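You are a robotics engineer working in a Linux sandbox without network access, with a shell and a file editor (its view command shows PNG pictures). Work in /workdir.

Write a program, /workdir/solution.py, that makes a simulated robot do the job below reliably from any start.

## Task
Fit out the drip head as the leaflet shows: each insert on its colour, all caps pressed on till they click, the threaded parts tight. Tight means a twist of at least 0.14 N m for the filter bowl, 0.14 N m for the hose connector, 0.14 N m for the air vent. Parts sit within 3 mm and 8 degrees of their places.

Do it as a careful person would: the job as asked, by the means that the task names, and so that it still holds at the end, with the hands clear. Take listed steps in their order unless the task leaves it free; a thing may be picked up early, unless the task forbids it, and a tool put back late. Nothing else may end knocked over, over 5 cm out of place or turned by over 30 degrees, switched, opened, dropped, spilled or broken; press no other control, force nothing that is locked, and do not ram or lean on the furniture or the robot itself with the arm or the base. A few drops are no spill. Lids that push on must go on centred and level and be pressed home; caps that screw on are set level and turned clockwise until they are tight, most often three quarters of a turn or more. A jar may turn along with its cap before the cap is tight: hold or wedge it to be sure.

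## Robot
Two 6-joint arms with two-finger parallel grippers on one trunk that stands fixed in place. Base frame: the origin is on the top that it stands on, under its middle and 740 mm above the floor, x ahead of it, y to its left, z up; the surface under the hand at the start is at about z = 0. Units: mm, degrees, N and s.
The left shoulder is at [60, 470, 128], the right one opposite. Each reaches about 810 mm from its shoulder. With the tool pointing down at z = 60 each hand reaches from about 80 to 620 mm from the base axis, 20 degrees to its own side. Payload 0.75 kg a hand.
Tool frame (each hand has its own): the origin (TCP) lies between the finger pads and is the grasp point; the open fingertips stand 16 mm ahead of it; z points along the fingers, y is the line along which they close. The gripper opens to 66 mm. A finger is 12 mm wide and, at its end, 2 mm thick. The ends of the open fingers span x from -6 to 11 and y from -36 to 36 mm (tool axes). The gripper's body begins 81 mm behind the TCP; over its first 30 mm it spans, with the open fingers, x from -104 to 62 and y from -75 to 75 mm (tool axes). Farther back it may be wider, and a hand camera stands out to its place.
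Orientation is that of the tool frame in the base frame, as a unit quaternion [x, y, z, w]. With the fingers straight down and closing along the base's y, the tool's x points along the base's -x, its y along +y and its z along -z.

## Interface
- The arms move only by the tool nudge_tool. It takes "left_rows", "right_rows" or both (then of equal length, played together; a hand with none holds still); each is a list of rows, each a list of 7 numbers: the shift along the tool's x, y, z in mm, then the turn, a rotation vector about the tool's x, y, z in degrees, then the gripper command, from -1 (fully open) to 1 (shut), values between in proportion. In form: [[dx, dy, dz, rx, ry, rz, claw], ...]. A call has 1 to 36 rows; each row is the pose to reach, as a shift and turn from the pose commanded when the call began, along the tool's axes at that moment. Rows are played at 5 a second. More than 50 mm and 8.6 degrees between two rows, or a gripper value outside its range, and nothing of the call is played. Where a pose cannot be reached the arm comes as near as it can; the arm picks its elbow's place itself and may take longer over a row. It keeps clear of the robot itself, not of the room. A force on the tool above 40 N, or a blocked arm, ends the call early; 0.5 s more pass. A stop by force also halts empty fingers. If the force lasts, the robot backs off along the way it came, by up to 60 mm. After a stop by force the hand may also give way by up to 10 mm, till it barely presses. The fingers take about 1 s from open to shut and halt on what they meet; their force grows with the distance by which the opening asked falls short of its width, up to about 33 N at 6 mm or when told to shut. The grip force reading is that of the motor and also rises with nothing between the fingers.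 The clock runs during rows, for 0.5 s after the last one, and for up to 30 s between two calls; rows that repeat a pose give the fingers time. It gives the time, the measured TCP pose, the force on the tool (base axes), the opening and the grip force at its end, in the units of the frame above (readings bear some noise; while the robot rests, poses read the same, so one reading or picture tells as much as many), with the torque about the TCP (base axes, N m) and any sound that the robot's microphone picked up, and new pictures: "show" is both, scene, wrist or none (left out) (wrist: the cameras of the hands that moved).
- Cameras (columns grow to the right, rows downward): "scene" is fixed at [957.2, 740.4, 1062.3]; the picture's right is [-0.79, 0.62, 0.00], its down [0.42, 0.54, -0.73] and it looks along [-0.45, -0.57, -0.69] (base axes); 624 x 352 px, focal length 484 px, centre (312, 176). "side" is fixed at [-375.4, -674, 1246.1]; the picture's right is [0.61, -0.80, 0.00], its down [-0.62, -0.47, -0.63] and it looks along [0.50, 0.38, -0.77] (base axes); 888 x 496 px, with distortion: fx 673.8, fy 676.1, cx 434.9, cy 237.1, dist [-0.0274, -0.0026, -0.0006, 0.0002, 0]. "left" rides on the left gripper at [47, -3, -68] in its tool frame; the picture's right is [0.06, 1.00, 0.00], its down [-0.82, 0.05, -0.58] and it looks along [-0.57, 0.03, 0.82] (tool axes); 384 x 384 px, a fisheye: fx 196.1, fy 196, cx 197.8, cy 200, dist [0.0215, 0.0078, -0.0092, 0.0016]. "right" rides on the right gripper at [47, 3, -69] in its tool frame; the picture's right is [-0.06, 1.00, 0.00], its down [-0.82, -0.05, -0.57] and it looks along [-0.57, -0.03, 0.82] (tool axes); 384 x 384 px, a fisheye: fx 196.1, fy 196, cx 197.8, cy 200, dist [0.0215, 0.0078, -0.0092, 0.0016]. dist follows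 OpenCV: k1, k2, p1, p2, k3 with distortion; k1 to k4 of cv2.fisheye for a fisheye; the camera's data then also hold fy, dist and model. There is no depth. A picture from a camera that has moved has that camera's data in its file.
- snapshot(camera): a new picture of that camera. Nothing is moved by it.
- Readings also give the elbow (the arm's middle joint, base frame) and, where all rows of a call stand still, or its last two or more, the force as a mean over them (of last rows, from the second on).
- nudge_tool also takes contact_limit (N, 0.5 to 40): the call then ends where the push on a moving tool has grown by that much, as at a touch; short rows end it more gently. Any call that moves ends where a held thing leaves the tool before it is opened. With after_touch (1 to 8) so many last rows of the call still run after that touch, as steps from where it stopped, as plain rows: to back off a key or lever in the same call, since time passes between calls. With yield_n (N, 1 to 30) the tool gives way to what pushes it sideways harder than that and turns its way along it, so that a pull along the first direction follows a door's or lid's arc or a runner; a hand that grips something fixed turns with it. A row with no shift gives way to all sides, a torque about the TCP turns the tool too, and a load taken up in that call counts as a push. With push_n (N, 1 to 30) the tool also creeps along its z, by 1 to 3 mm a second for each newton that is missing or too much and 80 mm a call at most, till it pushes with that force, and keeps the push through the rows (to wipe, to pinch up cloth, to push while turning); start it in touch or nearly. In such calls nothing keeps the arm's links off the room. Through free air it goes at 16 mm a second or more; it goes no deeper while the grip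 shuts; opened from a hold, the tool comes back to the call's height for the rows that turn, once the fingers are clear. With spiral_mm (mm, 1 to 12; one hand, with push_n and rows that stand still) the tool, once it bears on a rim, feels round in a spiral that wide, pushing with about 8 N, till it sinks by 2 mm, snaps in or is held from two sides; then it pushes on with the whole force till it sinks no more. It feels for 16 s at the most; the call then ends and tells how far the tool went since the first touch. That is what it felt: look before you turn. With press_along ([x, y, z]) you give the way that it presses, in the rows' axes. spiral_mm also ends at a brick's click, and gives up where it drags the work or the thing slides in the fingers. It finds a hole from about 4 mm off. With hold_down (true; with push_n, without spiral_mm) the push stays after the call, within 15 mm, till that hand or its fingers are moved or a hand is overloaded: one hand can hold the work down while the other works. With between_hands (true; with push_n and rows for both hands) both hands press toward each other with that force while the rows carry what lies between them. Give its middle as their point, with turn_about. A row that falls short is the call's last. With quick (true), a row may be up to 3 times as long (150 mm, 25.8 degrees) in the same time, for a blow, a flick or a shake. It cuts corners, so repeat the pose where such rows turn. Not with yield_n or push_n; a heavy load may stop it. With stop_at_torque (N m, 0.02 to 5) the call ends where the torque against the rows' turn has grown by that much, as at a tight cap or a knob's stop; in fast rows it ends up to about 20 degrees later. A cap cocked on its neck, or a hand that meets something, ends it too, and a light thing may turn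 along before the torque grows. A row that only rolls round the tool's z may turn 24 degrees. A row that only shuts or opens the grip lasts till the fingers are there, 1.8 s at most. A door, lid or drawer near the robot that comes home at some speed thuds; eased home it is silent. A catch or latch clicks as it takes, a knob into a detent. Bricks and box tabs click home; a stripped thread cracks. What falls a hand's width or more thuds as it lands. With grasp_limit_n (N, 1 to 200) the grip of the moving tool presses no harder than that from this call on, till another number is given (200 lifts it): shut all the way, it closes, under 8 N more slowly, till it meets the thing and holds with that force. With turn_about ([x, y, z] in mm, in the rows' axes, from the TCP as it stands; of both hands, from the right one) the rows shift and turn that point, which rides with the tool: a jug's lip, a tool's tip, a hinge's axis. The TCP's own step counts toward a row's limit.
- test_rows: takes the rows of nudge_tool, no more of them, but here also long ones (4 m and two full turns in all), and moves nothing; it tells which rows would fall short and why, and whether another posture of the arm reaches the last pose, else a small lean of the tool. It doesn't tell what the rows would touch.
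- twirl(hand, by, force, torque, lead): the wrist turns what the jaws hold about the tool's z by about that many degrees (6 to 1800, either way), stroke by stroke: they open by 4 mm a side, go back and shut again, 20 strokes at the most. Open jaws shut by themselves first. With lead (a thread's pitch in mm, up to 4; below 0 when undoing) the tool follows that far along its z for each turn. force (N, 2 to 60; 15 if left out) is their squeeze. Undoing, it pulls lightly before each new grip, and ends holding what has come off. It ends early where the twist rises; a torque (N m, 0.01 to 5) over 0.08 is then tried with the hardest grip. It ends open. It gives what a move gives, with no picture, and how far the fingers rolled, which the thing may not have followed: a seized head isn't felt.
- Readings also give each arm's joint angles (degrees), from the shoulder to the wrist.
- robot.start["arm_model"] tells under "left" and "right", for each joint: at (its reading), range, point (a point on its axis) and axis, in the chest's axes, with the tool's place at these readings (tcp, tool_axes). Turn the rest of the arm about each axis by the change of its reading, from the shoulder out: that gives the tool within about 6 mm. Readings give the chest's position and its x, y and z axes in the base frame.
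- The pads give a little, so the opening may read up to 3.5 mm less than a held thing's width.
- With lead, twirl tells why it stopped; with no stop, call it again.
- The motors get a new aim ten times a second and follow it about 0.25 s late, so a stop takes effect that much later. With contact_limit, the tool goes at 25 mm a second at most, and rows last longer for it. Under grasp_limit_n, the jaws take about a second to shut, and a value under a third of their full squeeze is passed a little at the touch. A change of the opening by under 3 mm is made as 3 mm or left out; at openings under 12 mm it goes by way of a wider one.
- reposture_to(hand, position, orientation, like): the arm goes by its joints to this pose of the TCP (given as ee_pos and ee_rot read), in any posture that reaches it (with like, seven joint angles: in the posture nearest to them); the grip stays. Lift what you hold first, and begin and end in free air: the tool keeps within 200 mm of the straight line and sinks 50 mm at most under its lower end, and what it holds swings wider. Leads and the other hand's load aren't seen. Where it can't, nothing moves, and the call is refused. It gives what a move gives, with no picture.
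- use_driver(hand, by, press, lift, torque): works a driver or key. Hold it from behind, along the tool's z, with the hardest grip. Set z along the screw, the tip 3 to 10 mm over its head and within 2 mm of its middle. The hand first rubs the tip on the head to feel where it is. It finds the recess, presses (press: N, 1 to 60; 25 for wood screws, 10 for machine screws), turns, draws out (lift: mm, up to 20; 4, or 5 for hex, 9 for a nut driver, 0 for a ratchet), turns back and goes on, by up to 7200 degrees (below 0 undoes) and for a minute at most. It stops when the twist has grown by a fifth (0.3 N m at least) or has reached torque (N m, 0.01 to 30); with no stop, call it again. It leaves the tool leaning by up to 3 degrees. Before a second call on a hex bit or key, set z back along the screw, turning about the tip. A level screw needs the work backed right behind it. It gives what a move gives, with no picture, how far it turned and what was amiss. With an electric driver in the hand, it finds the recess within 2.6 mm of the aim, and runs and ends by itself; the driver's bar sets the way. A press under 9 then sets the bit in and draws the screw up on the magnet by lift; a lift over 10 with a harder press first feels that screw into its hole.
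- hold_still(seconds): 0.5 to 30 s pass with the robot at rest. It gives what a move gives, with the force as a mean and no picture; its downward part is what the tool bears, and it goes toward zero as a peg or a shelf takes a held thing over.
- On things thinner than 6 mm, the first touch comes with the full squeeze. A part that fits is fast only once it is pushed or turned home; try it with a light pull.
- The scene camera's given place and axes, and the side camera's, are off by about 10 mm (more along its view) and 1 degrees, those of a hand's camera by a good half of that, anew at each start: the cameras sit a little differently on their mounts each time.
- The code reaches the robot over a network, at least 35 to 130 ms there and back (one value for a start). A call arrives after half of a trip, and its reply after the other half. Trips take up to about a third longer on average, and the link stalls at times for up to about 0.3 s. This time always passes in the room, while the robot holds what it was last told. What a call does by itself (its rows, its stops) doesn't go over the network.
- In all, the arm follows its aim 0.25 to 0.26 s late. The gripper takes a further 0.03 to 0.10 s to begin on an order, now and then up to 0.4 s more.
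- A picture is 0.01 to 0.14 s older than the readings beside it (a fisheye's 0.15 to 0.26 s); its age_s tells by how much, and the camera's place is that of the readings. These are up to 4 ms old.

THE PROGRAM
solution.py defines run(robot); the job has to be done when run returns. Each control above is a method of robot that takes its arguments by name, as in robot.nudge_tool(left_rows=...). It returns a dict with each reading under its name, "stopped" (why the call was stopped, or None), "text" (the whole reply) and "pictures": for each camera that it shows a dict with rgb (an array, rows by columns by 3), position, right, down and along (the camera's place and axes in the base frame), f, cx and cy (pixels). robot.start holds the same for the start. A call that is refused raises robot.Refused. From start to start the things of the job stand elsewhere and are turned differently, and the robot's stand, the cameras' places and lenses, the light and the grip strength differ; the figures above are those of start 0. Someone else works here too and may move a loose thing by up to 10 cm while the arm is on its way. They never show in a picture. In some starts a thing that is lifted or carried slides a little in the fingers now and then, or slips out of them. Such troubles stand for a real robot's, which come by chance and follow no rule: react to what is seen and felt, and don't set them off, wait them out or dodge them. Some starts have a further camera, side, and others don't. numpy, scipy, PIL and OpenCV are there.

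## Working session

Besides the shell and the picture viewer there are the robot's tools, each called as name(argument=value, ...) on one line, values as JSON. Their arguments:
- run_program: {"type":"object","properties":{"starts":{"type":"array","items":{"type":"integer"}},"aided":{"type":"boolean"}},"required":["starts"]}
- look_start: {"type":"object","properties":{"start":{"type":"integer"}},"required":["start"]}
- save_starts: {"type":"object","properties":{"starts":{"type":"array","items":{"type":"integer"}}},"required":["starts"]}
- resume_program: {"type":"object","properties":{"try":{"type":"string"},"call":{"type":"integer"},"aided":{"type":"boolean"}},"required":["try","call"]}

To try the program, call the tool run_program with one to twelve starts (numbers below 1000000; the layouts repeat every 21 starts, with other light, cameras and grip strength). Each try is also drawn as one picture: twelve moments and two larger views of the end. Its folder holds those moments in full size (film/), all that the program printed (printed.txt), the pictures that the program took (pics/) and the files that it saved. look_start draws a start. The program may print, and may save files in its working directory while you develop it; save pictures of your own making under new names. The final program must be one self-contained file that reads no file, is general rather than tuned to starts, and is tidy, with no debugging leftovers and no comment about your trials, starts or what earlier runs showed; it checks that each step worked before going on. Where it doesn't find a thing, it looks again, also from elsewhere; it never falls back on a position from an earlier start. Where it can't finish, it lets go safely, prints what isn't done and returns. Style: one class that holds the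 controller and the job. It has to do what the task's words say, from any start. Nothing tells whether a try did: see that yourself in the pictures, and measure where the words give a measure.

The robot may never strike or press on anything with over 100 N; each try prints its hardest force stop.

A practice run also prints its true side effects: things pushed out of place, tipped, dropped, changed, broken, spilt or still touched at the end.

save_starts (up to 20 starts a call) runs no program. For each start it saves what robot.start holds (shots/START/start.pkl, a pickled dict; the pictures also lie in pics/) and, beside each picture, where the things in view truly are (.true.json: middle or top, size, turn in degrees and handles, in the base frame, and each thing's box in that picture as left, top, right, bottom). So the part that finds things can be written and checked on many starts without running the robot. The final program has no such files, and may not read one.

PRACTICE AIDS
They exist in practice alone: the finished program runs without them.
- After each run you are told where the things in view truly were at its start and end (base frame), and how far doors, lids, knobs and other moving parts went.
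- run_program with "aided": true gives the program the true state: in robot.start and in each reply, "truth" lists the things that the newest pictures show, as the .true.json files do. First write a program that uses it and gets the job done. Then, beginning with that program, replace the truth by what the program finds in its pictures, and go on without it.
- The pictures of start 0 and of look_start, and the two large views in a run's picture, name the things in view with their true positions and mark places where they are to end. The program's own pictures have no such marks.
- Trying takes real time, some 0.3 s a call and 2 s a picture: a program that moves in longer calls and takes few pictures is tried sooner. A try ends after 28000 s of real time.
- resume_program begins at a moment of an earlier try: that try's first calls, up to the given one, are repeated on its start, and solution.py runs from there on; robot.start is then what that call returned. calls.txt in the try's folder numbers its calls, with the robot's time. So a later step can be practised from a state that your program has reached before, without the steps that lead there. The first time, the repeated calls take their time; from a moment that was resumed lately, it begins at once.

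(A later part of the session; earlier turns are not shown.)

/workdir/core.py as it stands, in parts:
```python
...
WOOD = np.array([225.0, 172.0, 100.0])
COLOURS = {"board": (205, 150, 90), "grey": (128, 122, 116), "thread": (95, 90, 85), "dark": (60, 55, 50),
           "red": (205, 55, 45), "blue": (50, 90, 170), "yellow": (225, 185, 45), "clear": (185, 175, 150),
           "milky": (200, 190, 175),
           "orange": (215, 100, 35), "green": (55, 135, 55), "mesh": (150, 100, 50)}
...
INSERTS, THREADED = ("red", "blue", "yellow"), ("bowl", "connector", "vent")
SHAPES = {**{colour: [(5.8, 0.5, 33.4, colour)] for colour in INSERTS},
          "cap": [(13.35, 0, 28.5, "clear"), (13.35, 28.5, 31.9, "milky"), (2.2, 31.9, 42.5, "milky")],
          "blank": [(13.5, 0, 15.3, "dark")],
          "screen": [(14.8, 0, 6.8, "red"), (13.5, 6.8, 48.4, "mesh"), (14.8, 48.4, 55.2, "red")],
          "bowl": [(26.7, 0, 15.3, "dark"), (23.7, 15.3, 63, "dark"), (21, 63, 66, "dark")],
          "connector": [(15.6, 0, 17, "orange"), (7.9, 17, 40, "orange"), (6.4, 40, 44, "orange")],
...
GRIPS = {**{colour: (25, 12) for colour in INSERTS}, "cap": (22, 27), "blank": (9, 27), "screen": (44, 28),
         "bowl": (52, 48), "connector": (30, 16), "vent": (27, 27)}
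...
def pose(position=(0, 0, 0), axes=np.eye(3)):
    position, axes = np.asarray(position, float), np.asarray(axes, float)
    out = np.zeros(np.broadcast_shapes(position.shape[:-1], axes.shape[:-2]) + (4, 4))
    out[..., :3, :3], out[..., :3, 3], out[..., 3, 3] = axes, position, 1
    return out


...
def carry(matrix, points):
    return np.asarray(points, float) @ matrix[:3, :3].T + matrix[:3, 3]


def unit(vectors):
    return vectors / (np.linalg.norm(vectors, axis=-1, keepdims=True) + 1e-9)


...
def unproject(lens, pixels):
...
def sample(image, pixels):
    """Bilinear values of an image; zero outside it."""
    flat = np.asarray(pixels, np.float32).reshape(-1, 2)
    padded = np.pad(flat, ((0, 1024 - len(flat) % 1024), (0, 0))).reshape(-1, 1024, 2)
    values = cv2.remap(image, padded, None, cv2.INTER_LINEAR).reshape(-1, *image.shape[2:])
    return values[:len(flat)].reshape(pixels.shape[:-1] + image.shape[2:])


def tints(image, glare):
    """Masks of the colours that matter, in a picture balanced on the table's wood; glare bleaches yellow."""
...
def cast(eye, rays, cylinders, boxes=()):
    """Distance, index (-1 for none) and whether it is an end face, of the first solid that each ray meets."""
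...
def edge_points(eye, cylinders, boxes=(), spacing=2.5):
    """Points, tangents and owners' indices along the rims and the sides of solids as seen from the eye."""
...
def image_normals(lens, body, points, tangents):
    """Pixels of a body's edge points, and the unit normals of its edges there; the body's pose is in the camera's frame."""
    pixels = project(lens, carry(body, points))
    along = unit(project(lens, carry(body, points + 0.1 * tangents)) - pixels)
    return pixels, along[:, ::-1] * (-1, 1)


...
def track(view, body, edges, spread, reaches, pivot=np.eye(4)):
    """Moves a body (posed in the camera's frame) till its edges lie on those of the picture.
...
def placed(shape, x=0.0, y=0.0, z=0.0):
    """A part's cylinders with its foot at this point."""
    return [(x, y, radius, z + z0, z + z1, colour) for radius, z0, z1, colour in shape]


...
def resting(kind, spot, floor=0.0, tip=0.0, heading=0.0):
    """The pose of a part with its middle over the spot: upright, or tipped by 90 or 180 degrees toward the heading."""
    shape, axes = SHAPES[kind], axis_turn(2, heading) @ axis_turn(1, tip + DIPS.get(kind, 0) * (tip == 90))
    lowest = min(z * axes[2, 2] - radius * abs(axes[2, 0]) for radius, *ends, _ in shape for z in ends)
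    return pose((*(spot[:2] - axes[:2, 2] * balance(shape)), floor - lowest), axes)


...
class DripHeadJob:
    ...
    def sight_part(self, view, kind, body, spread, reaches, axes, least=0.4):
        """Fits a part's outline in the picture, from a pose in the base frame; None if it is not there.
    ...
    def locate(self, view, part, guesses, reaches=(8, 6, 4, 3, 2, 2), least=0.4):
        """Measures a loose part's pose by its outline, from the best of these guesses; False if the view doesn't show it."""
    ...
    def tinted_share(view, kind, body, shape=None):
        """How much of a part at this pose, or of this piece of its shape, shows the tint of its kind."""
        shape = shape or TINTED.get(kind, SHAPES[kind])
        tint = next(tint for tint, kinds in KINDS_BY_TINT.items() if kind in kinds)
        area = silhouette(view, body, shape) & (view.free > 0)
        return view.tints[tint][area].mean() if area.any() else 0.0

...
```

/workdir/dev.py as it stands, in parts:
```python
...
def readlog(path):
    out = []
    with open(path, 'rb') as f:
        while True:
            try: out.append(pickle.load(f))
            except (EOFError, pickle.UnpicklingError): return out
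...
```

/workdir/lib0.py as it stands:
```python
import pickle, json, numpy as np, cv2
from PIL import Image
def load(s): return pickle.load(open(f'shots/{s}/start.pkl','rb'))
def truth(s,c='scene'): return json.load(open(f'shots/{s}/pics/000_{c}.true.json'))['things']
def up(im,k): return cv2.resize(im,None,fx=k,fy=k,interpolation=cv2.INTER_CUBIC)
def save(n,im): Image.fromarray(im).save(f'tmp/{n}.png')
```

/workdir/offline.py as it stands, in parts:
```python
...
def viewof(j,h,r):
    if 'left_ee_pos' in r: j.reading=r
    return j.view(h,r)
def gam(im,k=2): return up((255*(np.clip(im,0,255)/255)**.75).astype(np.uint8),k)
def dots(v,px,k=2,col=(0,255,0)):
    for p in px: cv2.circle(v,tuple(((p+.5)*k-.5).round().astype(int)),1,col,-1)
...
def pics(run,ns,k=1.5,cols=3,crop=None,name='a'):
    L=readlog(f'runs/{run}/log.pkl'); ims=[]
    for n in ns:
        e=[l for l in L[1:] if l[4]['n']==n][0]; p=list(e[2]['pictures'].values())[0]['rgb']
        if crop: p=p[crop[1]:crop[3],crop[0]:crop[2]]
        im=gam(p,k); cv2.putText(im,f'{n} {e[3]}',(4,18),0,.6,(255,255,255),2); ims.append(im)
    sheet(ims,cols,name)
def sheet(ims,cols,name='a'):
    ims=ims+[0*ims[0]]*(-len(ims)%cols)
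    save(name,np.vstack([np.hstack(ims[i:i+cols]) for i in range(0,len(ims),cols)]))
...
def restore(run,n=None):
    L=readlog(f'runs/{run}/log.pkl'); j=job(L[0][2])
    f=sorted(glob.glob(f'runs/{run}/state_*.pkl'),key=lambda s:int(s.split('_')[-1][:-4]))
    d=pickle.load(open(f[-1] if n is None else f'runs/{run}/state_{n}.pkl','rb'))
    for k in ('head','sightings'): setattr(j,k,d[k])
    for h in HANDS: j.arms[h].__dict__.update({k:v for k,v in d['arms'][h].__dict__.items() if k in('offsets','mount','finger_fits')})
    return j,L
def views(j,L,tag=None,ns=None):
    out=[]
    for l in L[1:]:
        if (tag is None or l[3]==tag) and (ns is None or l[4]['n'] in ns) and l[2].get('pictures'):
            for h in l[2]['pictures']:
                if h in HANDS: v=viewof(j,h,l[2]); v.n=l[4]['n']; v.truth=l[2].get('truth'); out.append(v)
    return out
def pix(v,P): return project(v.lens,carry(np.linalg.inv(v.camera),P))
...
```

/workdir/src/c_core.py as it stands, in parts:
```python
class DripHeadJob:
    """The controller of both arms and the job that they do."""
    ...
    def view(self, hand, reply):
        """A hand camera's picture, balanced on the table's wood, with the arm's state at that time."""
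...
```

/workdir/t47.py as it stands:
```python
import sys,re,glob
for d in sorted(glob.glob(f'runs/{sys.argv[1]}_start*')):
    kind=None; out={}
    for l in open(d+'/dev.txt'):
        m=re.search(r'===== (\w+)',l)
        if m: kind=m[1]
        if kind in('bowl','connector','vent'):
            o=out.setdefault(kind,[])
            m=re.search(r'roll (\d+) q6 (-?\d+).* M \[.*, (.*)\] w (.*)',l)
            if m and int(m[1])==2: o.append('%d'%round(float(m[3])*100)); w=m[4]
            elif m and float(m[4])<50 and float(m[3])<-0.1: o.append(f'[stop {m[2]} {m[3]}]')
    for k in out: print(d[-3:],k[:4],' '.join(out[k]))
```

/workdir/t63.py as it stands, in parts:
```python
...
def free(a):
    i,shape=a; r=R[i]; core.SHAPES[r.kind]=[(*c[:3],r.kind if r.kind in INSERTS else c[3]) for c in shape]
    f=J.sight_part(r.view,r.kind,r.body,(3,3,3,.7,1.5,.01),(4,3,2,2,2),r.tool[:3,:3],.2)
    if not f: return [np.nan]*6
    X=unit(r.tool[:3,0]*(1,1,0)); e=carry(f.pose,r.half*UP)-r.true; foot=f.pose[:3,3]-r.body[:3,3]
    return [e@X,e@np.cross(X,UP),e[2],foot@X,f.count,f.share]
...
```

```bash
cd /workdir && awk -F'[][ ]' '$2>=78 && $2<=92' runs/022_start241/dev.txt | cut -c1-230; echo; grep -n "=====" runs/022_start239/dev.txt | tail -3;  awk '/===== connector/{f=1} f' runs/022_start239/dev.txt | grep -v "roll 2 " | cut -c1-200 | head -70
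```

```text
[80 t179]   released [('yellow fl', [302.0, 4.0, 55.0], 0, [38.0, 72.0])]
[80 t179]   seated 1.00
[80 t179] checkpoint 80 
[80 t179] ===== yellow (28, -75)
[80 t179] plan yellow [  58.78 -246.18   16.45] tip 0 right slant 0 cost 6.1 direct
[81 t183]   locate True [  53.12 -263.77    6.01] moved [ -4.   -17.99   6.51]
[81 t183]   examine yellow True 0 -> 90 [ 0.07  1.   -0.  ] True [('yellow fl', [59.0, -248.0, 17.0], 0, [0.0, 34.0])]
[81 t183] SETBACK the yellow part has to be taken another way
[82 t185] plan yellow [  54.23 -246.86    6.01] tip 90 right slant 48 cost 14.9 RELAY [ 470.  -220.    -0.5]
[83 t189]   locate False [  53.12 -263.77    6.01] moved [0. 0. 0.]
[83 t189]   locate True [  57.58 -246.76   -0.35] moved [ 4.46 17.01 -6.37]
[83 t189]   examine yellow True 90 -> 0 [-0. -0.  1.] True [('yellow fl', [59.0, -248.0, 17.0], 0, [0.0, 34.0])]
[83 t189] SETBACK the yellow part has to be taken another way
[84 t190] plan yellow [  57.58 -246.76   16.6 ] tip 0 right slant 0 cost 7.2 direct
[85 t193]   locate False [  57.58 -246.76   -0.35] moved [0. 0. 0.]
[85 t193]   locate True [  53.94 -250.32   -0.25] moved [-3.63 -3.56  0.11]
[86 t195]   locate False [  53.94 -250.32   -0.25] moved [0. 0. 0.]
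[86 t195] SETBACK the yellow part is no longer under the hand
[88 t198]   inspect [  54. -250.    0.] True [('yellow', 58, -247, 16, 0, 0.9)]
[88 t198] plan yellow [  58.16 -247.25   16.45] tip 0 right slant 0 cost 7.7 direct
[89 t200]   locate True [  57.59 -247.85   -0.54] moved [-1.35 -1.05 -0.04]
[90 t202]   locate True [  57.25 -247.76   -0.74] moved [-0.34  0.08 -0.2 ]
[91 t204]   desc z 24.8 err [-0.42 -0.04  0.54] tilt 0.1 F [-1.0, 2.1, 7.4] M [-0.33, -0.01, -0.02]

250:[251 t475] ===== bowl (0, 143.2)
277:[299 t581] ===== connector (-34, 208.7)
369:[433 t835] ===== vent (34, 208.7)
[299 t581] ===== connector (-34, 208.7)
[299 t581] plan connector [474.73  72.88  18.01] tip 0 left slant 12 cost 7.1 RELAY [410. 280.   0.]
[300 t586]   locate True [477.22  73.63  -0.48] moved [ 1.45 -1.28 -0.48]
[301 t589]   locate True [477.13  74.04  -0.13] moved [-0.09  0.41  0.35]
[302 t590]   desc z 29.1 err [ 0.15  0.83 -0.79] tilt 0.3 F [3.6, -3.5, 6.2] M [0.21, 0.34, 0.02]
[304 t593]   hold [ 8.79  0.15 40.22] [-0.2  -0.01] d [-0.14  0.15 -0.17] (58, 0.66) w 14.8
[305 t597]   hold [ 9.47 -0.04 40.3 ] [-0.21 -0.01] d [ 0.68 -0.19  0.08] (54, 0.63) w 14.8
[306 t599]   desc z 3.2 err [-0.91  0.56 -0.75] tilt 0.3 F [1.6, -1.1, 6.9] M [0.23, 0.34, -0.03]
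[307 t600]   desc z 2.4 err [ 1.9  -0.92  4.89] tilt 0.6 F [0.3, -1.0, 15.8] M [0.32, 0.5, -0.05]
[310 t604]   released []
[310 t604] plan connector [411.11 279.4   18.01] tip 0 left slant 0 cost 0.1 direct
[311 t607]   locate True [412.78 278.09  -0.48] moved [ 1.73 -1.08 -0.48]
[312 t610]   locate True [412.26 278.55  -0.27] moved [-0.52  0.46  0.21]
[313 t611]   desc z 29.9 err [-0.03  1.22  0.14] tilt 0.2 F [2.1, -1.4, 6.1] M [0.27, 0.33, -0.03]
[315 t614]   hold [-0.94 -0.13 40.49] [ 0. -0.] d [-0.28 -0.13 -0.08] (48, 0.65) w 14.8
[316 t620]   head None [0. 0. 0. 0. 0. 0.]
[316 t620]   hold [-0.85 -0.05 40.51] [ 0. -0.] d [0.1  0.08 0.02] (58, 0.78) w 14.8
[317 t622]   desc z 54.3 err [ 0.82 -1.    0.31] tilt 0.2 F [1.9, -1.5, 5.7] M [0.36, 0.34, 0.08]
[318 t623]   desc z 42.8 err [-0.41  0.45 -0.2 ] tilt 0.1 F [3.3, -4.4, 11.2] M [0.32, 0.32, 0.09]
[319 t630]   roll 325 q6 163 z 41.1 F [-2.1, 3.0, 1.8] M [-0.05, -0.12, -0.02] w 14.8
[324 t638]   desc z 69.9 err [-0.27 -0.86 -0.16] tilt 0.2 F [0.5, -2.4, 6.6] M [0.4, 0.12, -0.04]
[327 t650]   roll 325 q6 163 z 37.8 F [0.4, -2.1, 6.3] M [0.05, 0.14, 0.14] w 14.8
[332 t657]   desc z 66.6 err [-0.24  0.63 -0.8 ] tilt 0.1 F [1.1, -0.7, 6.9] M [0.29, 0.28, 0.02]
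[335 t668]   roll 325 q6 163 z 33.6 F [1.4, -2.9, 5.7] M [0.05, 0.01, 0.04] w 14.8
[340 t676]   desc z 66.4 err [-0.38  1.04 -0.6 ] tilt 0.1 F [0.2, -1.6, 6.2] M [0.33, 0.27, 0.03]
[343 t691]    ! {'stopped': 'stopped in row 35 (left hand): the torque grew by the amount asked; the commanded pose is now the measured one'}
[343 t691]   roll 325 q6 74 z 33.9 F [0.1, 0.3, -1.3] M [-0.32, -0.3, -0.3] w 11.0
[348 t698]   desc z 47.2 err [-1.8   0.79 -0.82] tilt 0.1 F [2.1, -1.5, 6.4] M [0.35, 0.17, -0.02]
[374 t735]   desc z 65.6 err [-0.3  -1.04 -1.36] tilt 0.3 F [2.4, -1.7, 6.6] M [0.34, 0.25, 0.0]
[377 t752]    ! {'stopped': 'stopped in row 36 (left hand): the torque grew by the amount asked; the commanded pose is now the measured one'}
[377 t752]   roll 325 q6 82 z 33.3 F [0.5, 1.6, -1.1] M [-0.38, -0.21, -0.24] w 10.4
[382 t759]   desc z 47.4 err [ 1.13  0.97 -0.58] tilt 0.4 F [2.1, -1.0, 4.7] M [0.3, 0.28, 0.02]
[408 t796]   desc z 66.5 err [-0.29  0.73 -0.5 ] tilt 0.3 F [-1.7, 0.2, 3.8] M [0.1, 0.07, 0.02]
[411 t804]    ! {'stopped': 'stopped in row 16 (left hand): the torque grew by the amount asked; the commanded pose is now the measured one'}
[411 t804]   roll 325 q6 -64 z 35.7 F [-4.2, 5.2, -2.2] M [-0.31, -0.26, -0.2] w 14.8
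[415 t808]   roll 24 q6 -42 z 76.1 F [1.4, 0.6, -8.0] M [-0.41, -0.17, 0.06] w 23.8
[416 t811]   desc z 46.1 err [-0.85  0.13 -1.88] tilt 0.3 F [2.7, -1.9, 6.4] M [0.38, 0.18, -0.07]
[433 t835]   released []
[433 t835] checkpoint 433 
[433 t835] ===== vent (34, 208.7)
[433 t835] plan vent [323.94 375.84  17.76] tip 0 left slant 0 cost 0.1 direct
[434 t839]   locate True [323.64 374.19  -0.41] moved [-0.1  -0.16 -0.41]
[435 t841]   locate True [323.78 374.53  -0.44] moved [ 0.14  0.34 -0.03]
[436 t842]   desc z 25.9 err [-0.59  0.58 -0.63] tilt 0.2 F [1.6, 0.3, 6.5] M [0.22, 0.38, -0.05]
[438 t845]   hold [-0.65 -0.07 37.45] [-0.01 -0.  ] d [ 0.02 -0.07 -0.41] (40, 0.58) w 25.8
[439 t851]   head (65, 0.68) [-0.98 -0.58 -0.74  0.07 -0.17  0.25]
[439 t851]   hold [-0.42 -0.01 37.43] [-0.02 -0.  ] d [ 0.22  0.06 -0.02] (39, 0.56) w 25.5
[440 t853]   desc z 53.4 err [-0.44  0.74 -0.59] tilt 0.2 F [1.4, -2.8, 5.1] M [0.35, 0.18, -0.03]
[441 t854]   desc z 44.1 err [-0.26  1.71  1.09] tilt 0.3 F [2.1, -0.6, 9.9] M [0.26, 0.33, -0.01]
[442 t862]   roll 325 q6 159 z 41.8 F [-3.6, 4.4, 3.6] M [0.06, -0.02, 0.09] w 25.8
[447 t870]   desc z 68.1 err [ 0.09  2.48 -0.28] tilt 0.2 F [0.9, -1.9, 5.3] M [0.37, 0.24, -0.05]
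[450 t881]   roll 325 q6 160 z 38.5 F [2.2, -5.8, 7.6] M [0.38, 0.13, 0.07] w 25.8
[455 t889]   desc z 65.8 err [0.16 0.02 0.14] tilt 0.3 F [2.6, -1.4, 5.8] M [0.24, 0.33, 0.04]
[458 t900]   roll 325 q6 160 z 35.1 F [6.7, -7.5, 9.2] M [0.33, 0.19, 0.09] w 25.5
[463 t908]   desc z 63.9 err [-0.16 -0.08 -0.11] tilt 0.1 F [0.9, -2.4, 5.9] M [0.3, 0.32, -0.02]
[466 t914]    ! {'stopped': 'stopped in row 15 (left hand): the torque grew by the amount asked; the commanded pose is now the measured one'}
[466 t914]   roll 325 q6 -68 z 35.5 F [4.5, -4.9, 4.0] M [0.54, 0.34, -0.26] w 25.5
[471 t920]   desc z 63.7 err [-1.34 -0.1  -0.32] tilt 0.0 F [1.3, -0.7, 5.2] M [0.28, 0.36, 0.02]
[489 t945]   released []
[489 t945] checkpoint 489 
[490 t949] END 18
```

```bash
cd /workdir && python3 t47.py 022 2>&1 | grep "239 conn"; python3 - <<'E'
from offline import *
L=readlog('runs/022_start241/log.pkl'); ims=[]
for n in (81,83,85,86,89,90):
    e=[l for l in L[1:] if l[4]['n']==n][0]; p=list(e[2]['pictures'].values())[0]['rgb']
    im=up(p[20:240,90:310],2); cv2.putText(im,f'{n}',(4,18),0,.6,(255,255,255),2); ims.append(im)
L=readlog('runs/022_start239/log.pkl')
for n in (316,433):
    e=[l for l in L[1:] if l[4]['n']==n][0]; p=list(e[2]['pictures'].values())[0]['rgb']
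    ims.append(cv2.resize(gam(p,1),(440,440)))
sheet(ims,4)
E
```

```text
239 conn [stop 74 -0.3] 1 10 6 5 2 3 12 6 6 4 5 16 11 9 12 13 10 1 13 11 [stop 82 -0.24] 12 0 4 3 10 1 2 -1 1 15 2 -3 8 0 2 0 10 1 4 18 [stop -64 -0.2] 16 16 28 19 18 23 21 24 33 35 21 38 37
```

View /workdir/tmp/a.png

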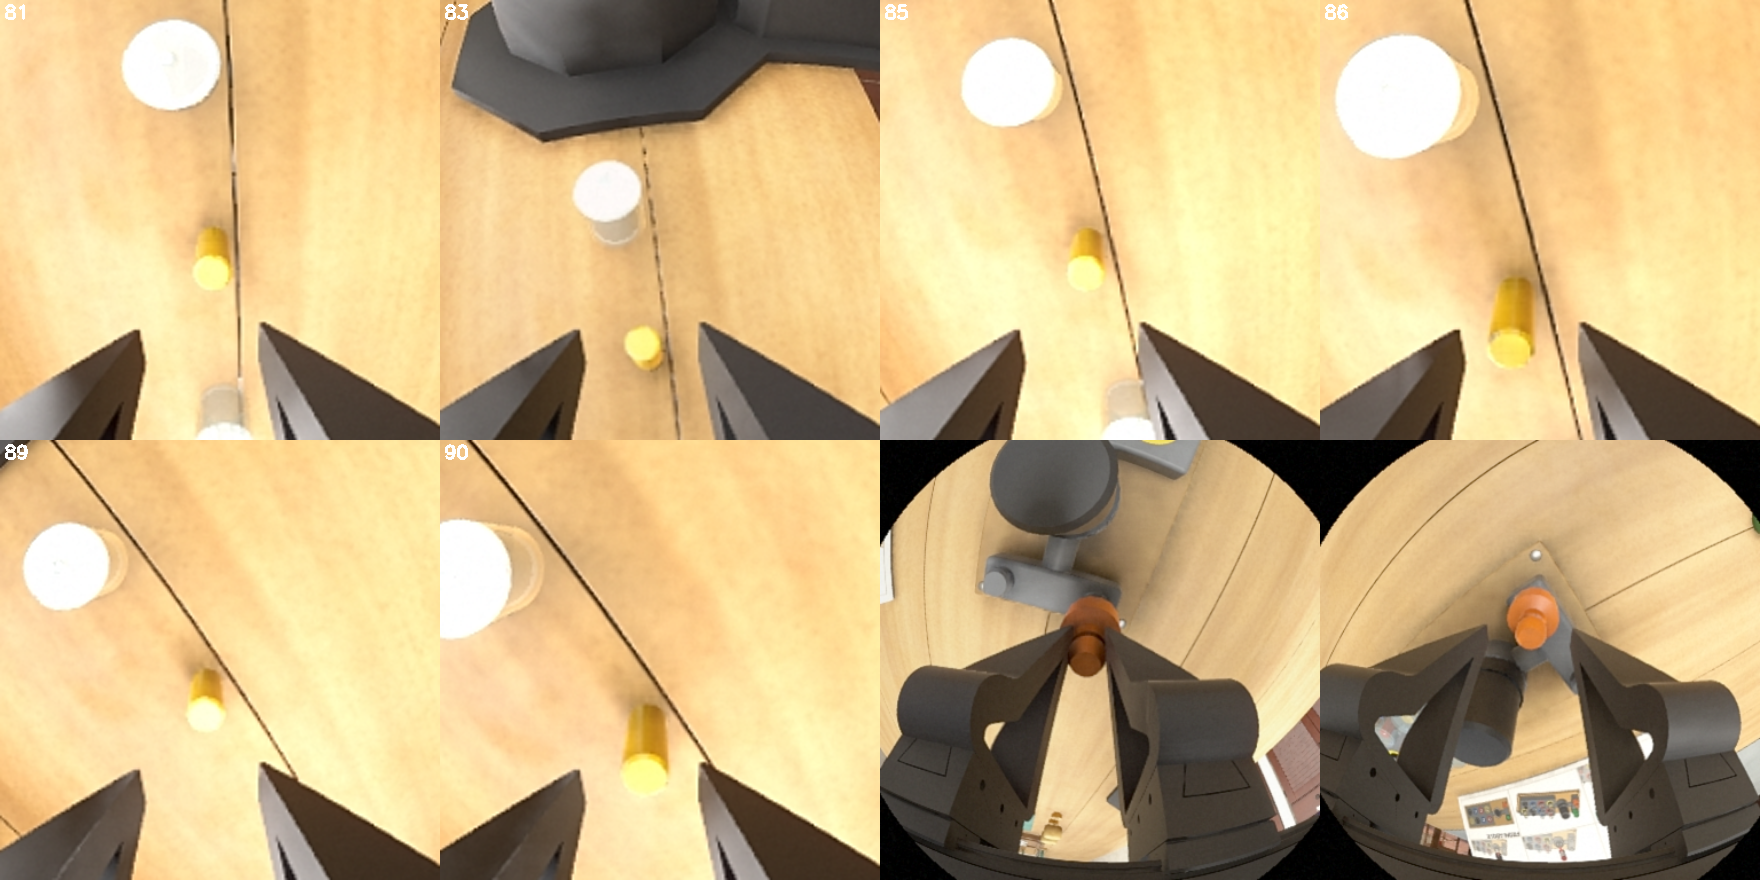

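```bash
cd /workdir && cat > t75.py <<'E'
from offline import *
j,L=restore('022_start241'); ims=[]
for v in views(j,L,ns=[81,83,85,86,89,90]):
    body=resting('yellow',np.array([57.5,-247.7,0]))
    out=[]
    for reaches in ((8,6,4,3,2,2),(4,3,2,2)):
        f=j.sight_part(v,'yellow',body,(4,4,1.2,.01,.01,.01),reaches,np.eye(3),0)
        out.append((f.pose[:3,3],f.count,round(f.share,2),round(j.tinted_share(v,'yellow',f.pose),2)) if f else None)
    print(v.n,out)
    c=pix(v,np.array([57.5,-247.7,17])).astype(int); k=5; h=32
    im=up(np.clip(v.image,0,255).astype(np.uint8),k); m=up((v.tints['yellow'][...,None]*np.ones(3)*255).astype(np.uint8),k)
    if f:
        pts,_,_=edge_points(carry(np.linalg.inv(f.pose),v.camera[:3,3]),placed(SHAPES['yellow']),spacing=1.3); dots(im,pix(v,carry(f.pose,pts)),k,(0,0,255))
    sl=np.s_[(c[1]-h)*k:(c[1]+h)*k,(c[0]-h)*k:(c[0]+h)*k]
    ims.append(np.vstack([im[sl],m[sl]]))
sheet(ims,6)
E
python3 t75.py
```

```text
81 [(array([  55.74, -247.61,   -0.25]), 32, np.float64(0.39), np.float64(0.86)), (array([  56.52, -247.3 ,   -0.23]), 25, np.float64(0.3), np.float64(0.93))]
83 [(array([  57.57, -246.77,   -0.35]), 29, np.float64(0.91), np.float64(0.98)), (array([  57.57, -246.79,   -0.36]), 26, np.float64(0.81), np.float64(0.98))]
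85 [(array([  53.88, -250.2 ,   -0.25]), 28, np.float64(0.34), np.float64(0.65)), (array([  57.68, -247.62,   -0.43]), 45, np.float64(0.54), np.float64(0.84))]
86 [(array([  57.64, -247.65,   -0.92]), 60, np.float64(0.72), np.float64(0.97)), (array([  57.66, -247.67,   -0.9 ]), 58, np.float64(0.7), np.float64(0.97))]
89 [(array([  57.52, -247.89,   -0.47]), 60, np.float64(0.73), np.float64(0.86)), (array([  57.53, -247.93,   -0.41]), 60, np.float64(0.73), np.float64(0.86))]
90 [(array([  57.23, -247.81,   -0.66]), 70, np.float64(0.85), np.float64(0.91)), (array([  57.24, -247.78,   -0.69]), 69, np.float64(0.84), np.float64(0.91))]
```

View /workdir/tmp/a.png

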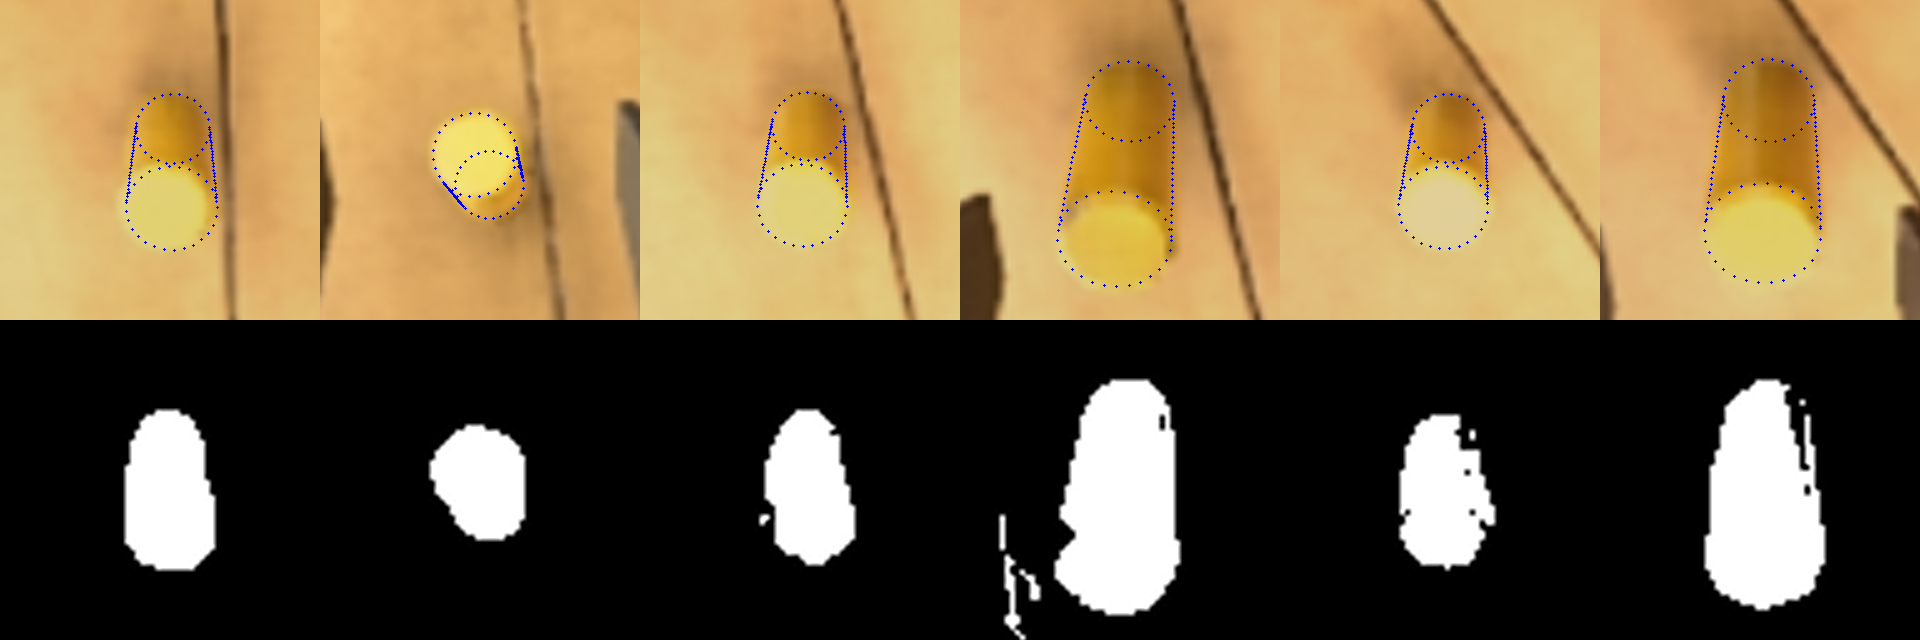

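```bash
cd /workdir && cat t44.py | head -50; cat t61.py | head -40
```

```text
from t43 import *
import copy
O=pickle.load(open('tmp/det.pkl','rb'))
def two(k):
    o=O[k]; j,v=setup(V[o.i]); j.upset={'blank','bowl'}; p=copy.copy(o.f); ok=j.examine(v,p)
    return o,ok,p,(j.unevenness(v,p) if ok and p.kind in('blank','bowl') and tip_of(p.pose)!=90 else None)
if __name__=='__main__':
  K=[k for k,o in enumerate(O) if o.f and (o.kind==o.f.kind or o.kind is None and o.f.kind in THREADED) and o.ob<40 and o.f.distance<215]
  with Pool(2) as p: R=p.map(two,K,chunksize=10)
  C=collections.defaultdict(collections.Counter); H=collections.defaultdict(list)
  for o,ok,p,h in R:
    tip=90*round(getattr(o,'tilt',-90)/90); tip=0 if tip==180 and o.kind in REVERSIBLE else tip
    C[o.f.kind,tip,int(o.ob>25)]['none' if not ok else tip_of(p.pose)]+=1
    if h is not None: H[p.kind,tip,int(o.ob>25)].append(h)
  for k in sorted(C): print(k,dict(C[k]),np.percentile(H[k],(0,50,90,100)) if H[k] else '')
  pickle.dump(R,open('tmp/R.pkl','wb'))
"""held part: estimate vs truth at the hover over the head"""
from offline import *
import re,sys
NAME={'cap':'clear','blank':'blank','red':'red','blue':'blue','yellow':'yellow','screen':'filter s','bowl':'filter b'}
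rows=[]
for d in sorted(sum([glob.glob(f'runs/{r}_start*') for r in sys.argv[1:]],[])):
    L=readlog(d+'/log.pkl'); j=job(L[0][2]); E={l[4]['n']:l for l in L[1:]}
    bowl=[t for l in L[1:][::-1] for t in (l[2].get('truth') or []) if t['name'].startswith('filter b') and t['centre'][2]==71][:1]
    if not bowl: continue
    H=np.array([round(bowl[0]['centre'][0],-1),round(bowl[0]['centre'][1]-143.2,-1),0]); lines=open(d+'/dev.txt').read().split('\n')
    for i,(a,b) in enumerate(zip(lines,lines[1:])):
        if '  head ' in a and '  hold ' in b:
            n=int(a[1:].split()[0]); l=E[n]; kind=l[3]
            if kind not in NAME or n+1 not in E: continue
            v=[np.array(x.split(),float) for x in re.findall(r'\[([-\d. ]+)\]',b.split('hold')[1])]; hand=[h for h in HANDS if h+'_rows' in l[1]][0]
            j.reading=l[2]; st=E[n+1][4]; tool=forward(hand,j.joints(hand)+st[hand]['offsets'])@st[hand]['local']; T=np.linalg.inv(st['head'])@tool
            ax=np.r_[v[1],-np.sqrt(1-v[1]@v[1])]; half={'cap':21,'blank':8,'screen':28,'bowl':33}.get(kind,17); est=carry(T,v[0]+half*ax)
            tr=[t for t in l[2].get('truth') or [] if t['name'].startswith(NAME[kind]) and np.linalg.norm(t['centre']-H-est)<9]
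            if not tr: continue
            e=est-(tr[0]['centre']-H); X=unit(T[:3,0]*(1,1,0)); Y=np.cross(X,UP)
            first='  hold ' not in lines[i-1] or True
            nxt=[x for x in lines[i+2:i+5] if ' desc ' in x]; ok=len(nxt)>1 and float(nxt[1].split(' z ')[1].split()[0])<ENTRY[kind]-2.7
            rows.append((d[5:],n,kind if kind not in INSERTS else 'ins',hand,round(np.degrees(np.arcsin(-v[1][0]))),e@X,e@Y,e[2],tr[0]['tilt'],ok,v[0][2]))
pickle.dump(rows,open('tmp/holds.pkl','wb'))
G={}
for r in rows: G.setdefault((r[2],r[3],int(round(r[4]/12))*12),[]).append(r)
for k in sorted(G):
    A=np.array([r[5:10] for r in G[k]],float); print(k,len(A),'mean',A.mean(0),'sd',A[:,:3].std(0))
```

```bash
cd /workdir && cat > t76.py <<'E'
"""dataset of hover views with the part's pose from the close look"""
from offline import *
import re
D=[]
for d in sorted(glob.glob('runs/019_start*')+glob.glob('runs/022_start*')):
    if '247' in d: continue
    j,L=restore(d[5:]); E={l[4]['n']:l for l in L[1:]}; lines=open(d+'/dev.txt').read().split('\n'); loc={}; tip={}
    for i,a in enumerate(lines):
        if ' plan ' in a: t=int(a.split(' tip ')[1].split()[0])
        if 'locate True' in a and ' desc ' in lines[i+1] and t==0:
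            n=int(a[1:].split()[0]); P=np.array(re.findall(r'\[([-\d. ]+)\]',a.split('locate')[1])[0].split(),float)
            for m in (n-1,n):
                l=E[m]; h=list(l[2]['pictures'])[0]; v=viewof(j,h,l[2])
                if l[3] in INSERTS+('connector','vent','screen'): D.append((d[5:],m,m==n,l[3],P,Record(image=v.image.astype(np.float16),lens={k:x for k,x in v.lens.items() if k!='rgb'},camera=v.camera,free=v.free>0,tints={k:np.packbits(x) for k,x in v.tints.items()})))
pickle.dump(D,open('tmp/hover.pkl','wb')); print(len(D))
E
python3 t76.py; cat > t77.py <<'E'
from offline import *
from multiprocessing import Pool
import collections,sys
D=pickle.load(open('tmp/hover.pkl','rb')); j,L=restore('022_start241')
def one(i):
    run,n,close,kind,P,w=D[i]; rng=np.random.default_rng(i)
    v=Record(**vars(w)); v.image=w.image.astype(np.float32); v.free=v.beyond_hand=w.free.astype(np.float32); v.tints={k:np.unpackbits(x).reshape(384,384)>0 for k,x in w.tints.items()}
    out=[]
    for t in range(3):
        p=Record(kind=kind,pose=pose(P+np.r_[rng.normal(0,1.0 if close else 2.5,2),0]))
        ok=j.locate(v,p,[p.pose],*(((4,3,2,2),.2) if close else ()))
        out.append(np.linalg.norm((p.pose[:3,3]-P)[:2]) if ok else 99)
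    return out
if __name__=='__main__':
    with Pool(2) as p: R=np.array(p.map(one,range(len(D)),chunksize=8))
    for close in (False,True):
      for kind in INSERTS+('connector','vent','screen'):
        r=R[[d[2]==close and d[3]==kind for d in D]].ravel(); print(close,kind,len(r),'none',(r==99).sum(),'>2.5',((r>2.5)&(r<99)).sum(),'>1.5',((r>1.5)&(r<99)).sum(),'med %.2f'%np.median(r))
    print([(d[0][9:],d[1],d[3],r.round(1).tolist()) for d,r in zip(D,R) if r.max()>2.5][:30])
E
time python3 t77.py
```

```text
420
False red 138 none 3 >2.5 1 >1.5 7 med 0.54
False blue 138 none 7 >2.5 1 >1.5 1 med 0.48
False yellow 138 none 5 >2.5 4 >1.5 8 med 0.58
False connector 78 none 3 >2.5 1 >1.5 1 med 0.34
False vent 72 none 0 >2.5 0 >1.5 0 med 0.38
False screen 66 none 1 >2.5 0 >1.5 0 med 0.42
True red 138 none 0 >2.5 0 >1.5 0 med 0.09
True blue 138 none 1 >2.5 1 >1.5 1 med 0.10
True yellow 138 none 1 >2.5 0 >1.5 0 med 0.13
True connector 78 none 1 >2.5 0 >1.5 0 med 0.08
True vent 72 none 0 >2.5 0 >1.5 0 med 0.05
True screen 66 none 0 >2.5 1 >1.5 1 med 0.27
[('210', 83, 'yellow', [99.0, 7.6, 1.3]), ('210', 291, 'connector', [0.3, 11.1, 0.2]), ('211', 45, 'blue', [0.5, 0.5, 3.1]), ('211', 93, 'blue', [99.0, 0.4, 0.5]), ('212', 82, 'yellow', [0.3, 6.4, 0.4]), ('213', 46, 'blue', [99.0, 0.0, 0.0]), ('213', 289, 'connector', [99.0, 0.2, 0.2]), ('219', 69, 'yellow', [0.5, 99.0, 0.5]), ('220', 57, 'red', [0.9, 0.8, 99.0]), ('220', 85, 'yellow', [5.4, 99.0, 99.0]), ('221', 301, 'connector', [99.0, 0.1, 0.1]), ('223', 46, 'blue', [0.3, 0.3, 99.0]), ('223', 95, 'yellow', [0.1, 0.7, 99.0]), ('223', 245, 'screen', [0.6, 99.0, 0.6]), ('223', 306, 'connector', [99.0, 0.1, 0.1]), ('225', 105, 'red', [0.3, 0.3, 99.0]), ('228', 69, 'yellow', [1.0, 99.0, 0.9]), ('228', 94, 'blue', [0.2, 0.3,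 2.9]), ('237', 57, 'red', [1.0, 99.0, 1.0]), ('241', 45, 'blue', [99.0, 99.0, 0.5]), ('241', 89, 'yellow', [0.3, 0.4, 8.1]), ('241', 125, 'blue', [99.0, 0.4, 99.0]), ('243', 233, 'screen', [0.0, 2.6, 0.0]), ('243', 293, 'connector', [0.1, 0.2, 99.0]), ('248', 58, 'red', [3.7, 0.8, 0.8]), ('249', 45, 'blue', [0.4, 99.0, 0.4])]
real	0m9.158s
user	0m16.280s
sys	0m0.537s
```

```bash
cd /workdir && cat > t78.py <<'E'
import t77
from t77 import *
MODE=sys.argv[1]; LIM=float(sys.argv[2])
def sight_part(self, view, kind, body, spread, reaches, axes, least=0.4):
        solids = placed(SHAPES[kind])
        colours = np.array([c[5] for c in solids] + ["none"]); w=unit(WOOD)
        paints=np.array([COLOURS[c[5]] for c in solids]+[WOOD],float)
        def edges(body, reach):
            eye = np.linalg.inv(body)[:3, 3]
            points, tangents, _ = edge_points(eye, solids, spacing=1.3)
            pixels, normals = image_normals(view.lens, body, points, tangents)
            sides = [cast(eye, unproject(view.lens, pixels + s * normals) @ body[:3, :3], solids) for s in (0.3, -0.3)]
            contrasts = np.subtract(*(sample(view.image, pixels + s * (reach + 0.5) * normals) for s in (1, -1)))
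            if reach>LIM:
                if MODE=='fixed': contrasts=0.6*(paints[sides[0][1]]-paints[sides[1][1]])
                contrasts=contrasts-np.outer(contrasts@w,w)
            keep = ((colours[sides[0][1]] != colours[sides[1][1]]) & (sample(view.beyond_hand, pixels) > 0.99)
                    & (np.abs(np.sum(unit(points - eye) * tangents, 1)) < 0.985))
            return points[keep], pixels[keep], normals[keep], contrasts[keep]
        pivot = pose((0, 0, GRIPS[kind][0]), body[:3, :3].T @ axes)
        fit = track(view, np.linalg.inv(view.camera) @ body, edges, spread, reaches, pivot)
        fit.pose = view.camera @ fit.pose
        return fit if fit.count >= 12 and fit.share > least else None
DripHeadJob.sight_part=sight_part
with Pool(2) as p: R=np.array(p.map(one,range(len(D)),chunksize=8))
for close in (False,True):
    print(MODE,LIM,close,end=' ')
    for kind in INSERTS+('connector','vent','screen'):
        r=R[[d[2]==close and d[3]==kind for d in D]].ravel(); print(kind,(r==99).sum(),((r>2.5)&(r<99)).sum(),((r>1.5)&(r<99)).sum(),'%.2f'%np.median(r),end=' | ')
    print()
E
python3 t78.py proj 3; python3 t78.py proj 0; python3 t78.py fixed 3; python3 t78.py fixed 2;  python3 t78.py fixed 0
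```

```text
proj 3.0 False red 2 0 5 0.53 | blue 11 1 2 0.50 | yellow 3 0 1 0.50 | connector 0 0 0 0.30 | vent 0 0 0 0.37 | screen 0 0 0 0.42 | 
proj 3.0 True red 0 1 3 0.09 | blue 0 0 0 0.11 | yellow 1 0 0 0.12 | connector 0 0 0 0.07 | vent 0 0 0 0.05 | screen 0 1 2 0.26 | 
proj 0.0 False red 2 0 4 0.48 | blue 26 1 6 0.83 | yellow 7 0 2 0.52 | connector 0 0 0 0.41 | vent 0 0 0 0.42 | screen 0 0 0 0.45 | 
proj 0.0 True red 1 3 3 0.16 | blue 1 0 4 0.57 | yellow 1 0 0 0.46 | connector 0 0 0 0.20 | vent 0 0 0 0.16 | screen 1 1 2 0.19 | 
fixed 3.0 False red 0 0 5 0.52 | blue 8 2 2 0.46 | yellow 3 0 2 0.49 | connector 0 0 0 0.29 | vent 0 0 0 0.38 | screen 0 0 0 0.44 | 
fixed 3.0 True red 0 1 2 0.08 | blue 0 0 0 0.11 | yellow 1 0 0 0.11 | connector 0 0 0 0.06 | vent 0 0 0 0.05 | screen 0 0 0 0.26 | 
fixed 2.0 False red 0 0 4 0.54 | blue 11 0 1 0.48 | yellow 6 0 1 0.50 | connector 0 0 0 0.29 | vent 0 0 0 0.36 | screen 0 0 0 0.44 | 
fixed 2.0 True red 0 2 3 0.09 | blue 0 0 0 0.11 | yellow 1 0 0 0.19 | connector 0 0 0 0.07 | vent 0 0 1 0.08 | screen 0 0 0 0.26 | 
fixed 0.0 False red 0 0 3 0.46 | blue 34 4 5 0.80 | yellow 10 0 5 0.57 | connector 0 0 0 0.39 | vent 0 0 0 0.42 | screen 0 0 0 0.46 | 
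fixed 0.0 True red 0 3 3 0.17 | blue 15 0 2 0.57 | yellow 4 0 0 0.48 | connector 0 0 0 0.19 | vent 1 0 0 0.19 | screen 0 0 0 0.19 | 
```

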